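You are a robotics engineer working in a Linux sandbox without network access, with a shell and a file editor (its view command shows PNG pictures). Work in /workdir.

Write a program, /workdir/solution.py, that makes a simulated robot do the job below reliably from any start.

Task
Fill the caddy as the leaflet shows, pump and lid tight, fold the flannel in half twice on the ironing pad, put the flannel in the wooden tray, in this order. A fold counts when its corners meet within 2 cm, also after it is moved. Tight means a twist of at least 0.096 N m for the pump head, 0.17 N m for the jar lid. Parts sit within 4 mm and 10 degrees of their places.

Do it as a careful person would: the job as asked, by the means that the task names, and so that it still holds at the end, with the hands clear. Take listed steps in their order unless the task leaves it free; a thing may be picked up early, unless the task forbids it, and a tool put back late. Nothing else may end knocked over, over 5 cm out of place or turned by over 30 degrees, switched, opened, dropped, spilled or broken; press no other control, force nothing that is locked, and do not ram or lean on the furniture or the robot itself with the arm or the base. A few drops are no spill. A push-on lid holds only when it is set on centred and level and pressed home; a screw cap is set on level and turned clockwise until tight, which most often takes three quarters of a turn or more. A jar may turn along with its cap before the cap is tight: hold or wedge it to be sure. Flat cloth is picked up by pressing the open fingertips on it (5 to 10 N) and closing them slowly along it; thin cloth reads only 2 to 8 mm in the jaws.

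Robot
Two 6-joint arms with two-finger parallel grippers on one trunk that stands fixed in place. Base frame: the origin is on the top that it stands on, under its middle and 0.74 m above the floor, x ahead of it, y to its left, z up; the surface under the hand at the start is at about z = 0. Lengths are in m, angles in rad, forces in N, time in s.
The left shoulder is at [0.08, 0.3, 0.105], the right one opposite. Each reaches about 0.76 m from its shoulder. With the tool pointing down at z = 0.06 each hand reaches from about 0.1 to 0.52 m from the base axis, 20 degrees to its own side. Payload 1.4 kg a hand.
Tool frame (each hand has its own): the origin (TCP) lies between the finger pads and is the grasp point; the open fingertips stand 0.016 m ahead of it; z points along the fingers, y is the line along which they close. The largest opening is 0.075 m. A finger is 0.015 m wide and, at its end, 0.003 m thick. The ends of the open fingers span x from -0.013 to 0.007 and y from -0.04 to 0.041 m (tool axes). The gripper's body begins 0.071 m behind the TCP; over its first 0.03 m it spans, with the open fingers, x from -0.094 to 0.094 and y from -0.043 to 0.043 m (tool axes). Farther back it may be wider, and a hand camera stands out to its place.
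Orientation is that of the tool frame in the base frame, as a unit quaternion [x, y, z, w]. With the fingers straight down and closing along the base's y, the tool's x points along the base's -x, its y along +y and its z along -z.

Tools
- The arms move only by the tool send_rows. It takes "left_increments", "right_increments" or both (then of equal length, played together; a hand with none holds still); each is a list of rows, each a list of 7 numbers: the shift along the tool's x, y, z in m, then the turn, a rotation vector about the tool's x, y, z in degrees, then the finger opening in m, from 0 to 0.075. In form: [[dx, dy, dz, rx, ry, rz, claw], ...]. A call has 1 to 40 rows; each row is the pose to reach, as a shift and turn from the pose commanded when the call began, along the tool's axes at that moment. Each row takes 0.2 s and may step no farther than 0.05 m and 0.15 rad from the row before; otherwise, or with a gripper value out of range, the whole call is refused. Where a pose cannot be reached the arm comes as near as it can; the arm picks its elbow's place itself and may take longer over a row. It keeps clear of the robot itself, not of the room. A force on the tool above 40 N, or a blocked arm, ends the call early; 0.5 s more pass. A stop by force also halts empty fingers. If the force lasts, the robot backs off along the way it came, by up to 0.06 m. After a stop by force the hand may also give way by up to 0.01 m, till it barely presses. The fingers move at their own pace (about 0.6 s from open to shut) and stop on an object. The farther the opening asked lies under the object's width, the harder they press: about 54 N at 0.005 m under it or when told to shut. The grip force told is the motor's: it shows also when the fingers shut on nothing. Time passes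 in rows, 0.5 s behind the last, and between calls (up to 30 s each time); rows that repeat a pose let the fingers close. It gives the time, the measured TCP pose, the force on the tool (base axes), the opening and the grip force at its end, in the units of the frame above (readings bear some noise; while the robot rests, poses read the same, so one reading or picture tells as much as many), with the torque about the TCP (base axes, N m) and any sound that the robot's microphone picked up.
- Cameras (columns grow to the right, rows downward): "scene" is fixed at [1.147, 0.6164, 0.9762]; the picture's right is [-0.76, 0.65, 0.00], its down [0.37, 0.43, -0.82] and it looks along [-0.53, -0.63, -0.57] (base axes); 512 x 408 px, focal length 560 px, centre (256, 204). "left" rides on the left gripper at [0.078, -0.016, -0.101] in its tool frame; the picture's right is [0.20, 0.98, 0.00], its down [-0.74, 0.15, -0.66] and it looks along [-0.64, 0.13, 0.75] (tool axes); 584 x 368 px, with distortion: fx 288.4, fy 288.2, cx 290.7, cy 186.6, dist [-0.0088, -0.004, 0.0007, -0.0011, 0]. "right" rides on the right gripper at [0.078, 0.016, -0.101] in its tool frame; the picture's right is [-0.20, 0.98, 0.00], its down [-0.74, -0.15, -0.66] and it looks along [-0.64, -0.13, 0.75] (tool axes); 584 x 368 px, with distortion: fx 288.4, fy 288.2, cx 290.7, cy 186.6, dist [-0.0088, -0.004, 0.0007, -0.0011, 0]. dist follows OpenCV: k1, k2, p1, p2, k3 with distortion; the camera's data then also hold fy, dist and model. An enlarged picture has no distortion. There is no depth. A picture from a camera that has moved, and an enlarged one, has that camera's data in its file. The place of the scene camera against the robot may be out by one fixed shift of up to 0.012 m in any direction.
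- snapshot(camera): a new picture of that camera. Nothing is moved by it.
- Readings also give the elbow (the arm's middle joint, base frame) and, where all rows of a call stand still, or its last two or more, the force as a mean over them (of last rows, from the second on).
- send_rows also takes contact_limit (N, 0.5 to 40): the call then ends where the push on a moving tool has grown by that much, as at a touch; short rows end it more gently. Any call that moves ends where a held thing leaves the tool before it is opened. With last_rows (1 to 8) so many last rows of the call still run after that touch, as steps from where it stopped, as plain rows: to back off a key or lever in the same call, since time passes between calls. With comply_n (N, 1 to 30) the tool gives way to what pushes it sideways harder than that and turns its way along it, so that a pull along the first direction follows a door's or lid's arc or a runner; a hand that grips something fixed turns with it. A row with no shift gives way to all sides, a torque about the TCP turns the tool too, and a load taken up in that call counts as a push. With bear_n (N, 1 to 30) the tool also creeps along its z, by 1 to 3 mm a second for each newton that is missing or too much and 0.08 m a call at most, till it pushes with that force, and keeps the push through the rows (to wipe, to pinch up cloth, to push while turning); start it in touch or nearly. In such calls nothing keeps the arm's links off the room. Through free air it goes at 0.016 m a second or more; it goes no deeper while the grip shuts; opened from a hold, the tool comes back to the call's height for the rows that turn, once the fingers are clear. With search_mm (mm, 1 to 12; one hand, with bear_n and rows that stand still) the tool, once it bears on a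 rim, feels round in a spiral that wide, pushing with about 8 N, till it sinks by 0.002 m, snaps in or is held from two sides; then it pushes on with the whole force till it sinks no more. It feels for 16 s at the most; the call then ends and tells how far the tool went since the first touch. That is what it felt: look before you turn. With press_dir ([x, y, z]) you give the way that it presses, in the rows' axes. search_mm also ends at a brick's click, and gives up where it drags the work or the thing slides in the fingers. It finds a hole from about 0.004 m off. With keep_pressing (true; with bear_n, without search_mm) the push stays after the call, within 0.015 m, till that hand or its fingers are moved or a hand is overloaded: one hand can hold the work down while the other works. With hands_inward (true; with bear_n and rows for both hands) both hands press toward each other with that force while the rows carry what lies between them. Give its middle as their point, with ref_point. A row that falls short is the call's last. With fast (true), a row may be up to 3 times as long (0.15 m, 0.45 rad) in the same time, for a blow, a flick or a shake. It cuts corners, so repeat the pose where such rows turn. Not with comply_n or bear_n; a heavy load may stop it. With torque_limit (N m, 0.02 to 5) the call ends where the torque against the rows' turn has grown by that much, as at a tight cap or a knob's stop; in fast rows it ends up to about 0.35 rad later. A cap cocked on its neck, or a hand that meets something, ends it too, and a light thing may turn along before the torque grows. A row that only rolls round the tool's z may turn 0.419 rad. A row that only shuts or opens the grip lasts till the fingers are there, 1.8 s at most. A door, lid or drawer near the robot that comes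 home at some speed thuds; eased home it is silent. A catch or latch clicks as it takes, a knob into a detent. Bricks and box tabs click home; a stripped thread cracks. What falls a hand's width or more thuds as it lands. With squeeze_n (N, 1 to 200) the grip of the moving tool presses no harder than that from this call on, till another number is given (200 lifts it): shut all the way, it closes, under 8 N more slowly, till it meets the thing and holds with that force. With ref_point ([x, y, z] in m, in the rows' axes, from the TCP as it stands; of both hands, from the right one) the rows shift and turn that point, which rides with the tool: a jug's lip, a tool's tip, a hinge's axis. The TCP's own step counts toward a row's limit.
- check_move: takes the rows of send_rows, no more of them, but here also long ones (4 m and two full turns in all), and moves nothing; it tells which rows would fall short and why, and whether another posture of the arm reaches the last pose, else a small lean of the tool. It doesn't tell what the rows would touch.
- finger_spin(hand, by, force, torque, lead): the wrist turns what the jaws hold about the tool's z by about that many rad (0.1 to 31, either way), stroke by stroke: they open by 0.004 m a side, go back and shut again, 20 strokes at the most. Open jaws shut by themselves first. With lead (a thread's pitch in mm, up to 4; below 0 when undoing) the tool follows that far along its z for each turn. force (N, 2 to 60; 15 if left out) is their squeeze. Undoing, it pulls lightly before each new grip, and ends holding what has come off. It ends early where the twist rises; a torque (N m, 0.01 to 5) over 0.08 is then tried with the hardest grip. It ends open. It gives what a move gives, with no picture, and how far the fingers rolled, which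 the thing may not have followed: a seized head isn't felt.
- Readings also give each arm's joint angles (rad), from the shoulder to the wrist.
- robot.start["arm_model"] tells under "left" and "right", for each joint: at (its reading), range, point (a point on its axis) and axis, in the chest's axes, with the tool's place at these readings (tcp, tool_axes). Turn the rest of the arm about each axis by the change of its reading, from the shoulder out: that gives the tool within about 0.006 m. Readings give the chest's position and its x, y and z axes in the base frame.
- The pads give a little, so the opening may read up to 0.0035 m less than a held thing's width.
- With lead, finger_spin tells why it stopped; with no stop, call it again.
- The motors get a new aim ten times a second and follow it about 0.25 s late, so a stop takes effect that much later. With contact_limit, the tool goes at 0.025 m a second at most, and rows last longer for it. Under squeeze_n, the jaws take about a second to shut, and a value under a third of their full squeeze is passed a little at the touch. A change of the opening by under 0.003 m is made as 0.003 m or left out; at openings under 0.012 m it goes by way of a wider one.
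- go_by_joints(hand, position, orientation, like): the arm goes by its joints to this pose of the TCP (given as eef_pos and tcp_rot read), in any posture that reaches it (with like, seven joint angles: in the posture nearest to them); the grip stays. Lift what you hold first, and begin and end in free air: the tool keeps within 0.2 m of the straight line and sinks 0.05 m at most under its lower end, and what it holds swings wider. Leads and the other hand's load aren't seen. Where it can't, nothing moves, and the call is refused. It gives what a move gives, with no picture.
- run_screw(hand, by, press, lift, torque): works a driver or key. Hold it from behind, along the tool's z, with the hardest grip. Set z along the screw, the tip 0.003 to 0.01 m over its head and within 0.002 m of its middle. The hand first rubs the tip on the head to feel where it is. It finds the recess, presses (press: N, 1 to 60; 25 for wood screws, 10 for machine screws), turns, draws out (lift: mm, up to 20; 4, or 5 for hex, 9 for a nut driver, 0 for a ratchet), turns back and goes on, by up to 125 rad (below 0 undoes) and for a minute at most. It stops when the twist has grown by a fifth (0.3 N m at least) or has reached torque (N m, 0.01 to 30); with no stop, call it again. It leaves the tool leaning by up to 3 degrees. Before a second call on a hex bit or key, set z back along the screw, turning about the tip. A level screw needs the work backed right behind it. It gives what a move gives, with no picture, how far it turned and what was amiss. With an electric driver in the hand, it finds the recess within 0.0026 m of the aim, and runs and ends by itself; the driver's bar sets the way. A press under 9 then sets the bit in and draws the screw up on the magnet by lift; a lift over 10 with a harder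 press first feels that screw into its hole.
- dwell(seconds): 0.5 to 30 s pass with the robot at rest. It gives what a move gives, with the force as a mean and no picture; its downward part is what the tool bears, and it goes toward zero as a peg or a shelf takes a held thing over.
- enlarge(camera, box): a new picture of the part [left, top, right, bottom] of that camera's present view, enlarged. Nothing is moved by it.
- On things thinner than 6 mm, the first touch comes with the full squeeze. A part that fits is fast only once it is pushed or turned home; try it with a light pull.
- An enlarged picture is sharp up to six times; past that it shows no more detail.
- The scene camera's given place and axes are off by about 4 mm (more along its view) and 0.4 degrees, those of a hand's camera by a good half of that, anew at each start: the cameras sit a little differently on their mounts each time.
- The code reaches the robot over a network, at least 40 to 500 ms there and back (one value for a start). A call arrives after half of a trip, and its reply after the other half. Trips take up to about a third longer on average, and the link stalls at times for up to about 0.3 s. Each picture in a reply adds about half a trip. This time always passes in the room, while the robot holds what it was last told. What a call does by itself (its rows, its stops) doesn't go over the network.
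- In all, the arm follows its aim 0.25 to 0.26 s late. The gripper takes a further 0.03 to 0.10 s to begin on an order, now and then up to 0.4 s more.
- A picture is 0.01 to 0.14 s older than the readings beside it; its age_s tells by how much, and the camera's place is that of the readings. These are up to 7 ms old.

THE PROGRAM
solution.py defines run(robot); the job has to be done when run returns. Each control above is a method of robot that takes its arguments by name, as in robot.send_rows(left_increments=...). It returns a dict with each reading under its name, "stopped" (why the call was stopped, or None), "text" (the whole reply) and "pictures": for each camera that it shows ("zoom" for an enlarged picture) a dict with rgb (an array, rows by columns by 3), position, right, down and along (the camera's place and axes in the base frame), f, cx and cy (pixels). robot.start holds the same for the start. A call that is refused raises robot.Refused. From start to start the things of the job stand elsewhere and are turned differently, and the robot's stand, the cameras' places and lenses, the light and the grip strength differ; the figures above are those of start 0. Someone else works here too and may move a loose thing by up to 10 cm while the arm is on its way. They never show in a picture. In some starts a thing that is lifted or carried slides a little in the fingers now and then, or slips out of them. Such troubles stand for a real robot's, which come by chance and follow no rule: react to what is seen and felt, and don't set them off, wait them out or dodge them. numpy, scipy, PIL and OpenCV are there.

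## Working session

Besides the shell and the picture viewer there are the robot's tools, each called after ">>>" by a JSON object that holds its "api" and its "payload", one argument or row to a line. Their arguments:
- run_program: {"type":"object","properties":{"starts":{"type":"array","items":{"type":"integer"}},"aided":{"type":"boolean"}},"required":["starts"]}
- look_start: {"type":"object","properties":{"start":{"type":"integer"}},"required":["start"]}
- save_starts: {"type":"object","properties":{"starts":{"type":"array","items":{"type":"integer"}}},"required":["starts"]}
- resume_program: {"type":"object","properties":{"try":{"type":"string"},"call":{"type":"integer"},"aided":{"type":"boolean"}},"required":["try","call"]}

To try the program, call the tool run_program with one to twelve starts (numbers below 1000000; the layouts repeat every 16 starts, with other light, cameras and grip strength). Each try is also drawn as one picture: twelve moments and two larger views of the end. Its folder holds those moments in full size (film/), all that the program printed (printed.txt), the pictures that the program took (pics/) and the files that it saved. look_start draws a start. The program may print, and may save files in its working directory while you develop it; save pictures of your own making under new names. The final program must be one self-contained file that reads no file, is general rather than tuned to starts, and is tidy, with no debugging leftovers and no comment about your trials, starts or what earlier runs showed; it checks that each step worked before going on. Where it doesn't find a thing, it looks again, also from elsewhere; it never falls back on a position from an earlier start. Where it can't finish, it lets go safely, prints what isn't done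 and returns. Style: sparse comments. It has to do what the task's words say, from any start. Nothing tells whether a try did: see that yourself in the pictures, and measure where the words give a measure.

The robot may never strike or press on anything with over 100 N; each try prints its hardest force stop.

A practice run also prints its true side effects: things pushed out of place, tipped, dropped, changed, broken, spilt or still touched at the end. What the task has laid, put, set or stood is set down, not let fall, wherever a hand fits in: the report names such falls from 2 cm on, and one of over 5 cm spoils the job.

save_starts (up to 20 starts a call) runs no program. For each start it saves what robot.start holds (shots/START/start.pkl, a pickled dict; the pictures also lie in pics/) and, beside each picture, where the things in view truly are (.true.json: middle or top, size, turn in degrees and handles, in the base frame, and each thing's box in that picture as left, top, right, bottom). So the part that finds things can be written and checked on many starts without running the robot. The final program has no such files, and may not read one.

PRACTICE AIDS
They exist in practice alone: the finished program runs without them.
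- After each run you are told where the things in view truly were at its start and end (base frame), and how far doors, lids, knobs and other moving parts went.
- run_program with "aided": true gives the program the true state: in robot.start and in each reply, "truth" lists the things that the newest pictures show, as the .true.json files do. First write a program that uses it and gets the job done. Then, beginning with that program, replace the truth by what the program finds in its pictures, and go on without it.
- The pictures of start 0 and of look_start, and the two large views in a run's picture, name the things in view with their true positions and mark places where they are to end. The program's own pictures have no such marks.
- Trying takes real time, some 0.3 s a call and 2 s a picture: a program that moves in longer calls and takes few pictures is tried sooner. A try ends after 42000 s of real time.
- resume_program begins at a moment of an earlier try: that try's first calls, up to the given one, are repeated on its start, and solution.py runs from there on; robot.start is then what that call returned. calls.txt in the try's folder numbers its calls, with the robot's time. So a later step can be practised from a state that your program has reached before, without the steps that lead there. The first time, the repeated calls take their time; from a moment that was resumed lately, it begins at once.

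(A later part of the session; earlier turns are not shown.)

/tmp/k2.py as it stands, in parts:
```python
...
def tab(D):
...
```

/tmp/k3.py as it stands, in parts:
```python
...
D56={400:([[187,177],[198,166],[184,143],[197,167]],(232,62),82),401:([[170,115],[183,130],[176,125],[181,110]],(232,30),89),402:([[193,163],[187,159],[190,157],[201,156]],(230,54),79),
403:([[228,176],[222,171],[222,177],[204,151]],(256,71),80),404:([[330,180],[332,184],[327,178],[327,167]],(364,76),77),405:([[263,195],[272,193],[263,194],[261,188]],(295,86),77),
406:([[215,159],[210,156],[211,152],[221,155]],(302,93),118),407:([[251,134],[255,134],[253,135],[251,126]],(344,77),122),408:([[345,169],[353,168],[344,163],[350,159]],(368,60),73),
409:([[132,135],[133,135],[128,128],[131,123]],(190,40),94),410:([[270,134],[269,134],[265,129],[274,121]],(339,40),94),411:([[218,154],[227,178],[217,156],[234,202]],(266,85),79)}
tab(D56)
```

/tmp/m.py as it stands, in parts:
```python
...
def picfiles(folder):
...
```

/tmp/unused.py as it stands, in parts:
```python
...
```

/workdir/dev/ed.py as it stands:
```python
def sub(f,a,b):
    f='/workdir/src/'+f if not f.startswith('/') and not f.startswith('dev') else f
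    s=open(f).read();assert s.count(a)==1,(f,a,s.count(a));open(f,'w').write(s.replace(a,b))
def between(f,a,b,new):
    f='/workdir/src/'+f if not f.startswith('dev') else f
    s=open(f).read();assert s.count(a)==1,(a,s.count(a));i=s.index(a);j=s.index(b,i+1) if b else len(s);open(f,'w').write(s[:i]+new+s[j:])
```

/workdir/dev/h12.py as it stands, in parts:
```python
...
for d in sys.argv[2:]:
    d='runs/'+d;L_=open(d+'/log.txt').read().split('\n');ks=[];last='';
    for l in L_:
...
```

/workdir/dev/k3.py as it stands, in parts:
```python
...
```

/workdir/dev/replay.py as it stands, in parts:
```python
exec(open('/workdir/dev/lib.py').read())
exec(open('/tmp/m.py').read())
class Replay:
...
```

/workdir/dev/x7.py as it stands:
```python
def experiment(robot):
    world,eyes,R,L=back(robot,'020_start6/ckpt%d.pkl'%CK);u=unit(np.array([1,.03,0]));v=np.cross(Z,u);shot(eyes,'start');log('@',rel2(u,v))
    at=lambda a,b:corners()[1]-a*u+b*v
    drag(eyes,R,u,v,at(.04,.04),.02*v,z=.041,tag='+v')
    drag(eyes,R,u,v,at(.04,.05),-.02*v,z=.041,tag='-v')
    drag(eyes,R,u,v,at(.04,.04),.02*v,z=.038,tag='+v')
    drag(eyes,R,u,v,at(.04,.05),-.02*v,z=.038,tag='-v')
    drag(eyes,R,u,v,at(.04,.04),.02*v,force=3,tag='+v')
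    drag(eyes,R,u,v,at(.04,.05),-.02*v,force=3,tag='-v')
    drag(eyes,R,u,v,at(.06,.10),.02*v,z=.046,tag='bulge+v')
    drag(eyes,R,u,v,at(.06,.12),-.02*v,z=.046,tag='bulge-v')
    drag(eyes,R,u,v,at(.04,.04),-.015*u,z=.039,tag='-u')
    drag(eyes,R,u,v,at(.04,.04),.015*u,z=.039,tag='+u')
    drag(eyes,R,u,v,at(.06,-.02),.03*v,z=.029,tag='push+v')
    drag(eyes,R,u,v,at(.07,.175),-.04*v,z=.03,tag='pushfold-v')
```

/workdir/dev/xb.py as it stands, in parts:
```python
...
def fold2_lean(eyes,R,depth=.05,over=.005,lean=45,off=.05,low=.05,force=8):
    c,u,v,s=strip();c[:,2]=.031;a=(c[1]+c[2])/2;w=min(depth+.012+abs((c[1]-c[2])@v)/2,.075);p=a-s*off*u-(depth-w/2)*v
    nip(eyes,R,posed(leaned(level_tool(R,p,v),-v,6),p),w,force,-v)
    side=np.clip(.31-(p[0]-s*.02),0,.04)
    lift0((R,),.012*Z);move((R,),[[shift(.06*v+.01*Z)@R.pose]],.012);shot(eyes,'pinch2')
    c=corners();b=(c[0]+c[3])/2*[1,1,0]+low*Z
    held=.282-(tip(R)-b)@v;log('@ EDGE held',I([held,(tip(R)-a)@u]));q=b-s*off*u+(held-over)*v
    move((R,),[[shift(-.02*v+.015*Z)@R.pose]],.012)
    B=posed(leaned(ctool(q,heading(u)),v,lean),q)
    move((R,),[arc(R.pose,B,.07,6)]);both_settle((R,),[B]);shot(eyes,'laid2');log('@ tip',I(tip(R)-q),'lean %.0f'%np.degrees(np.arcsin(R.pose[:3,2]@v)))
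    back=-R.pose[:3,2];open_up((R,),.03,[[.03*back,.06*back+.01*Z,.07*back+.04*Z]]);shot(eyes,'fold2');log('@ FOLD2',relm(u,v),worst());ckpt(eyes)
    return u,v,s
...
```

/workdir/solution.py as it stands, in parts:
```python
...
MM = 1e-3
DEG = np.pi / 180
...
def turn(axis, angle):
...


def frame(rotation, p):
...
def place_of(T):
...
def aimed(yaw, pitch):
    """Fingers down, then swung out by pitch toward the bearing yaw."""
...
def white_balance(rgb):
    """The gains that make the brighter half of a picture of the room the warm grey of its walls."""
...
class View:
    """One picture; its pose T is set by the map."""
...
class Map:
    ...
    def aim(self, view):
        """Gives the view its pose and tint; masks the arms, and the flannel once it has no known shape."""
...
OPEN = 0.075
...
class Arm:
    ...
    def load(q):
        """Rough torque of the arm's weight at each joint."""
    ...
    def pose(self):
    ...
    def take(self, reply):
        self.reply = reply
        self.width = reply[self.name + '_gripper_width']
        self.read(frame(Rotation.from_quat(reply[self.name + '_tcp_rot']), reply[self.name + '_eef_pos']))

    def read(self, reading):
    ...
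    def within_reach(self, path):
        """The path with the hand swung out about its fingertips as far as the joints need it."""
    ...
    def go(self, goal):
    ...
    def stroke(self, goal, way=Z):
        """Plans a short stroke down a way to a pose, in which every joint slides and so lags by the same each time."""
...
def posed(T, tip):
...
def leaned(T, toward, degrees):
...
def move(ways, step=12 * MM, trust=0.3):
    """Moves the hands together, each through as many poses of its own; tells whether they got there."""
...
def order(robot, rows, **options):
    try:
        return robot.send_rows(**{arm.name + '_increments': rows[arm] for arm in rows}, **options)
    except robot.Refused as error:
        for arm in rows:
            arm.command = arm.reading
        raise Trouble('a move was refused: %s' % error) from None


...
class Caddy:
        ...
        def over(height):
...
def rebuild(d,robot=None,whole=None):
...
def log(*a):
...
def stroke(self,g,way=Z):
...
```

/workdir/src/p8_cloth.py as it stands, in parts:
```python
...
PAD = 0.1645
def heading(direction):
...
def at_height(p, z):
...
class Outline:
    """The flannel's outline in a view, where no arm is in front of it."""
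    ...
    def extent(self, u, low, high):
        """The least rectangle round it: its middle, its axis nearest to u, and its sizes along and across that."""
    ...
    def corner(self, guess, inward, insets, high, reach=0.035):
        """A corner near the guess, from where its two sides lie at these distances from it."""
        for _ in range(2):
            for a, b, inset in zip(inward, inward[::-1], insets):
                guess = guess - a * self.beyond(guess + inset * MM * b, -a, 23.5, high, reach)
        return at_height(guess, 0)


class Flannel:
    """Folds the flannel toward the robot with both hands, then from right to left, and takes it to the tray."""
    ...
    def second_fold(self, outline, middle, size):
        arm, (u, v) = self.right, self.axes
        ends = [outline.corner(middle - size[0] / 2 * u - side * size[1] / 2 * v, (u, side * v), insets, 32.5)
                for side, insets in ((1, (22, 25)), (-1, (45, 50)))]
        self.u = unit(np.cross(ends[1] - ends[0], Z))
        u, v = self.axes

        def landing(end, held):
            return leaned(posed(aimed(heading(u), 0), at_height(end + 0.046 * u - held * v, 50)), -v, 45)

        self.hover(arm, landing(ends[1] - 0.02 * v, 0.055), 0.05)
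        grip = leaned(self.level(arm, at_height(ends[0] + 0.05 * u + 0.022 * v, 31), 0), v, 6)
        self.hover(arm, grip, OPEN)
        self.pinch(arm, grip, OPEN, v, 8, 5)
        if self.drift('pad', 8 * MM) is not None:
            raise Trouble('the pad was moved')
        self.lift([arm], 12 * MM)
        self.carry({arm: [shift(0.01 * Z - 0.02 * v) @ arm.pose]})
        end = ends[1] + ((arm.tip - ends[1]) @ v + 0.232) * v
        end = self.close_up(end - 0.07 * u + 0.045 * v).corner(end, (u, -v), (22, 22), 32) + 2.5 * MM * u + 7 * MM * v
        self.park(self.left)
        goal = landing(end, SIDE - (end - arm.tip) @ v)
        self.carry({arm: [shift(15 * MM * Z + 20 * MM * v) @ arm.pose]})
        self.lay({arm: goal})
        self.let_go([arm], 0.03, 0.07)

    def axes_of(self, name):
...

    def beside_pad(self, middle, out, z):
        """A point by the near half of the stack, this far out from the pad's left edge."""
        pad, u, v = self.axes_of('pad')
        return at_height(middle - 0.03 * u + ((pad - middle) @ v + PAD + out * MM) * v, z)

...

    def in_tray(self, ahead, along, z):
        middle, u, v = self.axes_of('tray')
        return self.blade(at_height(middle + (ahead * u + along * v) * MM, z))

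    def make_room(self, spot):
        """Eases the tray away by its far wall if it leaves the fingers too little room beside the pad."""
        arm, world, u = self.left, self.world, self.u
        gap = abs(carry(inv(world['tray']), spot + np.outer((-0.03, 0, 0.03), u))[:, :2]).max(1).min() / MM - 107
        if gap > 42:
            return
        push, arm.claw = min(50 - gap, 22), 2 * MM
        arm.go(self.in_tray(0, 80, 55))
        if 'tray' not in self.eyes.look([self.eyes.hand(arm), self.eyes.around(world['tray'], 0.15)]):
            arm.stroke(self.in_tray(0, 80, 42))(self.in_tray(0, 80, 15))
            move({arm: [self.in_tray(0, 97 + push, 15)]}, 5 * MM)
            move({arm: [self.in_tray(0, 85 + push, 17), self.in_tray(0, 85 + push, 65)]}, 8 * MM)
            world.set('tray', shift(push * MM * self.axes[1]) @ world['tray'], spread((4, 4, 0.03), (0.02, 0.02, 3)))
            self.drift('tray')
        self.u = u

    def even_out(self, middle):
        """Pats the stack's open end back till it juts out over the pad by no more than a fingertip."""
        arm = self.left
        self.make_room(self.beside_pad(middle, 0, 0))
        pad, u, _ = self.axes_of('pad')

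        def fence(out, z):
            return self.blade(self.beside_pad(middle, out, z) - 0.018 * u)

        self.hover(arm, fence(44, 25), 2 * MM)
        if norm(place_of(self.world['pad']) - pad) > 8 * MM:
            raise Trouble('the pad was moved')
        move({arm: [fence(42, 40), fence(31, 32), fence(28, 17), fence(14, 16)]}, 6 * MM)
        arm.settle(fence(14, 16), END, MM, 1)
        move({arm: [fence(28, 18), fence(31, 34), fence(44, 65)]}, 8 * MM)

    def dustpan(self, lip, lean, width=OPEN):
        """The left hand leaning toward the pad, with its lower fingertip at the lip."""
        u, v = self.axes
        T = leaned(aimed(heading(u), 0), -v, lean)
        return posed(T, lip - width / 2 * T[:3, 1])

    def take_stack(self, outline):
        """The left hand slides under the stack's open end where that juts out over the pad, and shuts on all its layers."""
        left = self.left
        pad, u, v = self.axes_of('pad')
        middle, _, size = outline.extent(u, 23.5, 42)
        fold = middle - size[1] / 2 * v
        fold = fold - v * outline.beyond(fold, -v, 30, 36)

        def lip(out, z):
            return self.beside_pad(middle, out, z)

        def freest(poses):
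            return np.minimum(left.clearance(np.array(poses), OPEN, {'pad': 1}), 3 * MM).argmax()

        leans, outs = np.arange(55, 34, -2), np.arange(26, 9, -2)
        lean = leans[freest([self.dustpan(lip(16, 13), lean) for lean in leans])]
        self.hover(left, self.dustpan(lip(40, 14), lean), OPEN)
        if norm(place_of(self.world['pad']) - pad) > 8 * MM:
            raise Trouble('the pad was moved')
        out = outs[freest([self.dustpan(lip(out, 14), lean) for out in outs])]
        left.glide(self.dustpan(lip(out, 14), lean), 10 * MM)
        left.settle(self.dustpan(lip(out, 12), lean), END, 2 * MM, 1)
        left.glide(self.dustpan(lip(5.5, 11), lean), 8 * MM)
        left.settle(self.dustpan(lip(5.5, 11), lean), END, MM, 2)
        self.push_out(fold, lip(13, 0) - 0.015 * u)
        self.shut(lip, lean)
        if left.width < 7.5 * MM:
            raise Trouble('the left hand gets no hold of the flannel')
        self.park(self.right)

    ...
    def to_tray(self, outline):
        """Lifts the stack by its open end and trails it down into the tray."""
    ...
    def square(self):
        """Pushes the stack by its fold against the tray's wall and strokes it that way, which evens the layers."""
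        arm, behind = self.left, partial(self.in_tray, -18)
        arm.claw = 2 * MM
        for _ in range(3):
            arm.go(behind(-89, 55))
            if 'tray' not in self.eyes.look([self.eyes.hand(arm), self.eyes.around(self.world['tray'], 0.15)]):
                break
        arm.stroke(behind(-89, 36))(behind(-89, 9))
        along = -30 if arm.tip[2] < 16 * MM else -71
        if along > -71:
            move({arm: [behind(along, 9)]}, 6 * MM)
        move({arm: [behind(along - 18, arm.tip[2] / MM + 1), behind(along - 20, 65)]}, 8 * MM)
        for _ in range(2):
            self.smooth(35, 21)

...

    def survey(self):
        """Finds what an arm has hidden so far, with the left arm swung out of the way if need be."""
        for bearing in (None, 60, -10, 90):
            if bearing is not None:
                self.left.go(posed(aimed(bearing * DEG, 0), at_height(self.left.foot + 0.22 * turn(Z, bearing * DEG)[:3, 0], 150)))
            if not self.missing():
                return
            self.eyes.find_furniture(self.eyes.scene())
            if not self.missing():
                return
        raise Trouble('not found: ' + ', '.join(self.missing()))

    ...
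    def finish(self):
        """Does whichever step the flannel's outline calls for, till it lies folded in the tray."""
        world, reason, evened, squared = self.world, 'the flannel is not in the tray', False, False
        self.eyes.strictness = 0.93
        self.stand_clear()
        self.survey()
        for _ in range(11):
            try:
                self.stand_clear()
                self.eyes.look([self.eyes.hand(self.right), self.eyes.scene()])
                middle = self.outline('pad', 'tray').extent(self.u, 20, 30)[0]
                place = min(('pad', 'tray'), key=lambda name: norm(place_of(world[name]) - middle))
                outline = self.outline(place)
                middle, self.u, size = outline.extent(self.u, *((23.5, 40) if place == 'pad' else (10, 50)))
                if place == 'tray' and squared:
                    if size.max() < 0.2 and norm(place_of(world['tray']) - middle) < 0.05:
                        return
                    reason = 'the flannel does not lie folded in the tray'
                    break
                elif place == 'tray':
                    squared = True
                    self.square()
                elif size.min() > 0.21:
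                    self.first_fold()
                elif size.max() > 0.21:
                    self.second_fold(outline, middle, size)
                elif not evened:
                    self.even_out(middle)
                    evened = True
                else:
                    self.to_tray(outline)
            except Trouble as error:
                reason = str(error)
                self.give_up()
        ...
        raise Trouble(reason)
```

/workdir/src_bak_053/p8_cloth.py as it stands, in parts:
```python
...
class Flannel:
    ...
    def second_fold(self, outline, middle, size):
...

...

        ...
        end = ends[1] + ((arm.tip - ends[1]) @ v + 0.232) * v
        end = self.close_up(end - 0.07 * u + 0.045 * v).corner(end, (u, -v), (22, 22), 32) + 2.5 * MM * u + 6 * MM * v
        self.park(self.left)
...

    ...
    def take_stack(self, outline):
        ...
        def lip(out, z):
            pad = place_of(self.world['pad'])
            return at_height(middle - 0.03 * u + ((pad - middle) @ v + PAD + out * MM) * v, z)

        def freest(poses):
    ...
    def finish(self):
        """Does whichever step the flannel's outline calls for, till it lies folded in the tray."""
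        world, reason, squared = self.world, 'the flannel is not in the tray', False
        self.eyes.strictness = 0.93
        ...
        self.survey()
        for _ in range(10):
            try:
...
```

```bash
cd /workdir; python - <<'E'
exec(open('/workdir/dev/ed.py').read())
f='p8_cloth.py'
sub(f,"+ 2.5 * MM * u + 7 * MM * v","+ 2.5 * MM * u + 6 * MM * v")
between(f,"    def beside_pad(self","    def make_room(self",'''    def in_tray(self, ahead, along, z):
        """The left hand with its shut fingertips at this place in the tray."""
        middle, u, v = self.axes_of('tray')
        T = leaned(posed(aimed(heading(u), 0), at_height(middle + (ahead * u + along * v) * MM, z)), -v, 8)
        return self.left.within_reach(T[None])[0]

''')
between(f,"    def even_out(self","    def dustpan(self","")
sub(f,"            return self.beside_pad(middle, out, z)\n","""            pad = place_of(self.world['pad'])
            return at_height(middle - 0.03 * u + ((pad - middle) @ v + PAD + out * MM) * v, z)
""")
sub(f,"        leans, outs = ","        self.make_room(lip(0, 0))\n        leans, outs = ")
sub(f,"self.dustpan(lip(16, 13), lean) for","self.dustpan(lip(18, 13), lean) for")
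sub(f,"self.dustpan(lip(40, 14), lean), OPEN","self.dustpan(lip(43, 14), lean), OPEN")
between(f,"        for _ in range(2):\n            self.smooth","    def survey(self):",'''        arm.go(over(35, 60))
        arm.stroke(over(35, 50))(over(35, 21))
        move({arm: [over(48, 21)]}, 4 * MM)
        move({arm: [over(48, 60)]}, 10 * MM)

''')
sub(f,"arm, behind = self.left, partial(self.in_tray, -18)","arm, behind, over = self.left, partial(self.in_tray, -18), partial(self.in_tray, -30)")
sub(f,"world, reason, evened, squared = self.world, 'the flannel is not in the tray', False, False","world, reason, squared = self.world, 'the flannel is not in the tray', False")
sub(f,'''                elif not evened:
                    self.even_out(middle)
                    evened = True
''','')
sub(f,"for _ in range(11):","for _ in range(10):")
sub(f,"- middle) < 0.05:","- middle) < 0.065:")
E
dev/mk.sh; diff dev/tidy_053.py solution.py; python /tmp/unused.py
cat > /tmp/w3.py <<'E'
exec(open('/workdir/dev/lib.py').read())
exec(open('/tmp/m.py').read())
for st in ('400','411','308'):
    f='runs/057_start'+st
    k=[int(l.split()[0][1:]) for l in open(f+'/log.txt') if '> to_tray' in l][0]
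    d=pickle.load(open(f+'/ckpt%d.pkl'%k,'rb'));w,e,R,L=rebuild(d,None,d['whole'])
    class Rob:
        Refused=KeyError
        def send_rows(s,**kw):
            out=dict(L.reply);out.update(stopped=None,text='')
            for A in (L,R):
                if A.name+'_increments' in kw:
                    rows=np.array(kw[A.name+'_increments']);r=rows[-1];T=A.command@frame(Rotation.from_rotvec(r[3:6]*DEG),r[:3])
                    out.update({A.name+'_eef_pos':T[:3,3].tolist(),A.name+'_tcp_rot':Rotation.from_matrix(T[:3,:3]).as_quat().tolist(),A.name+'_gripper_width':max(r[6],.009)})
                    print(A.name[0],len(rows),(T[:3,3]*1000).round().astype(int),end=' ')
            return out
    L.robot=R.robot=Rob();e.look=lambda *a:[];e.hand=lambda a:None;e.around=lambda *a:None
    F=Flannel(w,e,R,L);F.push_out=lambda *a:print('\n  lean %.0f'%(np.arccos(-L.pose[2,2])/DEG),'u',F.u.round(2))
    v=View(pickle.load(open(f+'/shot%03d.pkl'%k,'rb'))['picture'],'scene',e.gains);w.aim(v)
    a=place_of(w['tray']);print('\n',st);F.to_tray(Outline(v));F.square();print('\n  tray',place_of(w['tray'])-a)
import re
src=open('/tmp/k3.py').read();D=eval(src[src.index('D56=')+4:src.index('tab(D56)')])
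for st,(c,t,yaw) in D.items():
    f='runs/056_start%d'%st;P=picfiles(f);p=P[max(P)];j=json.load(open(p[:-3]+'json'));j['rgb']=cv2.imread(p)[:,:,::-1]
    v=View(j,'scene',white_balance(cv2.imread(f+'/pics/000_scene.png')[:,:,::-1]));u=turn(Z,(yaw-90)*DEG)[:3,0]
    print(st,*[(np.round(r[2]*1000),round(norm(r[0][:2]*1000-t))) for r in (Outline(v).extent(u,10,h) for h in (30,50))])
E
python /tmp/w3.py
```

```text
8c8
< from functools import cached_property
---
> from functools import cached_property, partial
2166a2167,2188
>     def in_tray(self, ahead, along, z):
>         """The left hand with its shut fingertips at this place in the tray."""
>         middle, u, v = self.axes_of('tray')
>         T = leaned(posed(aimed(heading(u), 0), at_height(middle + (ahead * u + along * v) * MM, z)), -v, 8)
>         return self.left.within_reach(T[None])[0]
> 
>     def make_room(self, spot):
>         """Eases the tray away by its far wall if it leaves the fingers too little room beside the pad."""
>         arm, world, u = self.left, self.world, self.u
>         gap = abs(carry(inv(world['tray']), spot + np.outer((-0.03, 0, 0.03), u))[:, :2]).max(1).min() / MM - 107
>         if gap > 42:
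>             return
>         push, arm.claw = min(50 - gap, 22), 2 * MM
>         arm.go(self.in_tray(0, 80, 55))
>         if 'tray' not in self.eyes.look([self.eyes.hand(arm), self.eyes.around(world['tray'], 0.15)]):
>             arm.stroke(self.in_tray(0, 80, 42))(self.in_tray(0, 80, 15))
>             move({arm: [self.in_tray(0, 97 + push, 15)]}, 5 * MM)
>             move({arm: [self.in_tray(0, 85 + push, 17), self.in_tray(0, 85 + push, 65)]}, 8 * MM)
>             world.set('tray', shift(push * MM * self.axes[1]) @ world['tray'], spread((4, 4, 0.03), (0.02, 0.02, 3)))
>             self.drift('tray')
>         self.u = u
> 
2187a2210
>         self.make_room(lip(0, 0))
2189,2190c2212,2213
<         lean = leans[freest([self.dustpan(lip(12, 13), lean) for lean in leans])]
<         self.hover(left, self.dustpan(lip(35, 14), lean), OPEN)
---
>         lean = leans[freest([self.dustpan(lip(18, 13), lean) for lean in leans])]
>         self.hover(left, self.dustpan(lip(43, 14), lean), OPEN)
2254,2261c2277,2278
<         """Pushes the stack by its fold against the tray's wall, which evens the layers at its open end."""
<         arm = self.left
< 
<         def behind(along, z):
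<             middle, u, v = self.axes_of('tray')
<             T = leaned(posed(aimed(heading(u), 0), at_height(middle - 0.018 * u + along * MM * v, z)), -v, 8)
<             return arm.within_reach(T[None])[0]
< 
---
>         """Pushes the stack by its fold against the tray's wall and strokes it that way, which evens the layers."""
>         arm, behind, over = self.left, partial(self.in_tray, -18), partial(self.in_tray, -30)
2271a2289,2292
>         arm.go(over(35, 60))
>         arm.stroke(over(35, 50))(over(35, 21))
>         move({arm: [over(48, 21)]}, 4 * MM)
>         move({arm: [over(48, 60)]}, 10 * MM)
2301c2322
<                 middle, self.u, size = outline.extent(self.u, *((23.5, 40) if place == 'pad' else (10, 30)))
---
>                 middle, self.u, size = outline.extent(self.u, *((23.5, 40) if place == 'pad' else (10, 50)))
2303c2324
<                     if size.max() < 0.2 and norm(place_of(world['tray']) - middle) < 0.05:
---
>                     if size.max() < 0.2 and norm(place_of(world['tray']) - middle) < 0.065:
def __getitem__
[]
2371 lines; >130: 9

 400
l 8 [242 140  73] l 6 [242 140  60] l 6 [243 140  33] l 8 [249 179  33] l 8 [247 168  83] l 9 [275 -61  99] l 7 [276 -83  59] l 5 [276 -99  56] 
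  lean 45 u [1.   0.03 0.  ]
l 9 [276 -90  62] l 2 [276 -90  62] l 3 [276 -85  93] l 12 [210  63 178] l 16 [216 145  36] l 3 [216 145  36] l 8 [217 185 108] l 10 [201  -4  76] l 6 [201  -4  57] l 6 [201  -5  29] l 10 [210  54  28] l 10 [207  35  85] l 5 [209 121  79] l 6 [209 121  69] l 6 [209 121  40] l 4 [211 134  40] l 4 [211 134  79] 
  tray [0.0033 0.0218 0.    ]

 411
l 7 [284 171  71] l 6 [284 171  58] l 6 [283 171  31] l 6 [288 197  31] l 8 [286 186  81] l 9 [308 -48  89] l 7 [307 -69  49] l 5 [307 -86  46] 
  lean 45 u [ 1.   -0.03  0.  ]
l 9 [307 -77  53] l 2 [307 -77  53] l 3 [308 -72  83] l 12 [248  79 168] l 16 [251 160  29] l 3 [251 160  29] l 8 [253 199 102] l 10 [238  17  72] l 6 [237  17  53] l 6 [237  17  25] l 10 [248  75  25] l 10 [245  56  81] l 5 [248 142  76] l 6 [248 142  66] l 6 [248 142  37] l 4 [250 155  37] l 4 [251 155  76] 
  tray [0.0019 0.0101 0.    ]

 308
l 14 [278 -55  95] l 7 [276 -77  55] l 5 [276 -93  53] 
  lean 49 u [ 1.   -0.04  0.  ]
l 9 [276 -86  58] l 2 [276 -86  58] l 3 [277 -81  88] l 12 [337  54 172] l 16 [344 136  32] l 3 [344 136  32] l 8 [348 174 104] l 9 [325  -9  72] l 6 [325  -9  53] l 6 [325  -9  26] l 10 [337  49  26] l 10 [333  30  82] l 5 [339 116  76] l 6 [339 116  66] l 6 [339 115  37] l 4 [341 128  37] l 4 [342 128  76] 
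  tray [0. 0. 0.]
400 (array([154., 125.]), 34) (array([134., 114.]), 41)
401 (array([157., 171.]), 48) (array([132., 101.]), 21)
402 (array([142., 133.]), 41) (array([121., 106.]), 37)
403 (array([147., 136.]), 20) (array([133., 128.]), 23)
404 (array([145., 131.]), 27) (array([116., 105.]), 28)
405 (array([143., 137.]), 29) (array([127., 122.]), 25)
406 (array([137., 142.]), 40) (array([128., 112.]), 27)
407 (array([142., 185.]), 83) (array([132.,  88.]), 34)
408 (array([146., 142.]), 45) (array([138., 138.]), 44)
409 (array([143., 142.]), 25) (array([133., 117.]), 18)
410 (array([142., 152.]), 48) (array([127., 124.]), 34)
411 (array([145., 155.]), 57) (array([127., 137.]), 51)
```

```bash
cd /workdir; cp -r src src_bak_059; cp solution.py dev/tidy_059.py; grep -nE "open\(|pickle|os\.|truth|print\(" solution.py; head -16 solution.py
```

```text
2357:            print('Not done: %s (%s).' % (what, error))
2366:                print('Not done: the %s (its base is missing).' % name)
"""Fill the guest caddy, fold the flannel twice and lay it in the wooden tray.

Edge models of the things are fitted to the scene and hand pictures in one filter, which also
learns how far the arms' readings are off. Every move is planned against that map.
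"""
from collections import namedtuple
from contextlib import suppress
from functools import cached_property, partial

import cv2
import numpy as np
from numpy.linalg import inv, norm
from scipy.sparse.csgraph import dijkstra
from scipy.spatial import ConvexHull
from scipy.spatial.transform import Rotation
```

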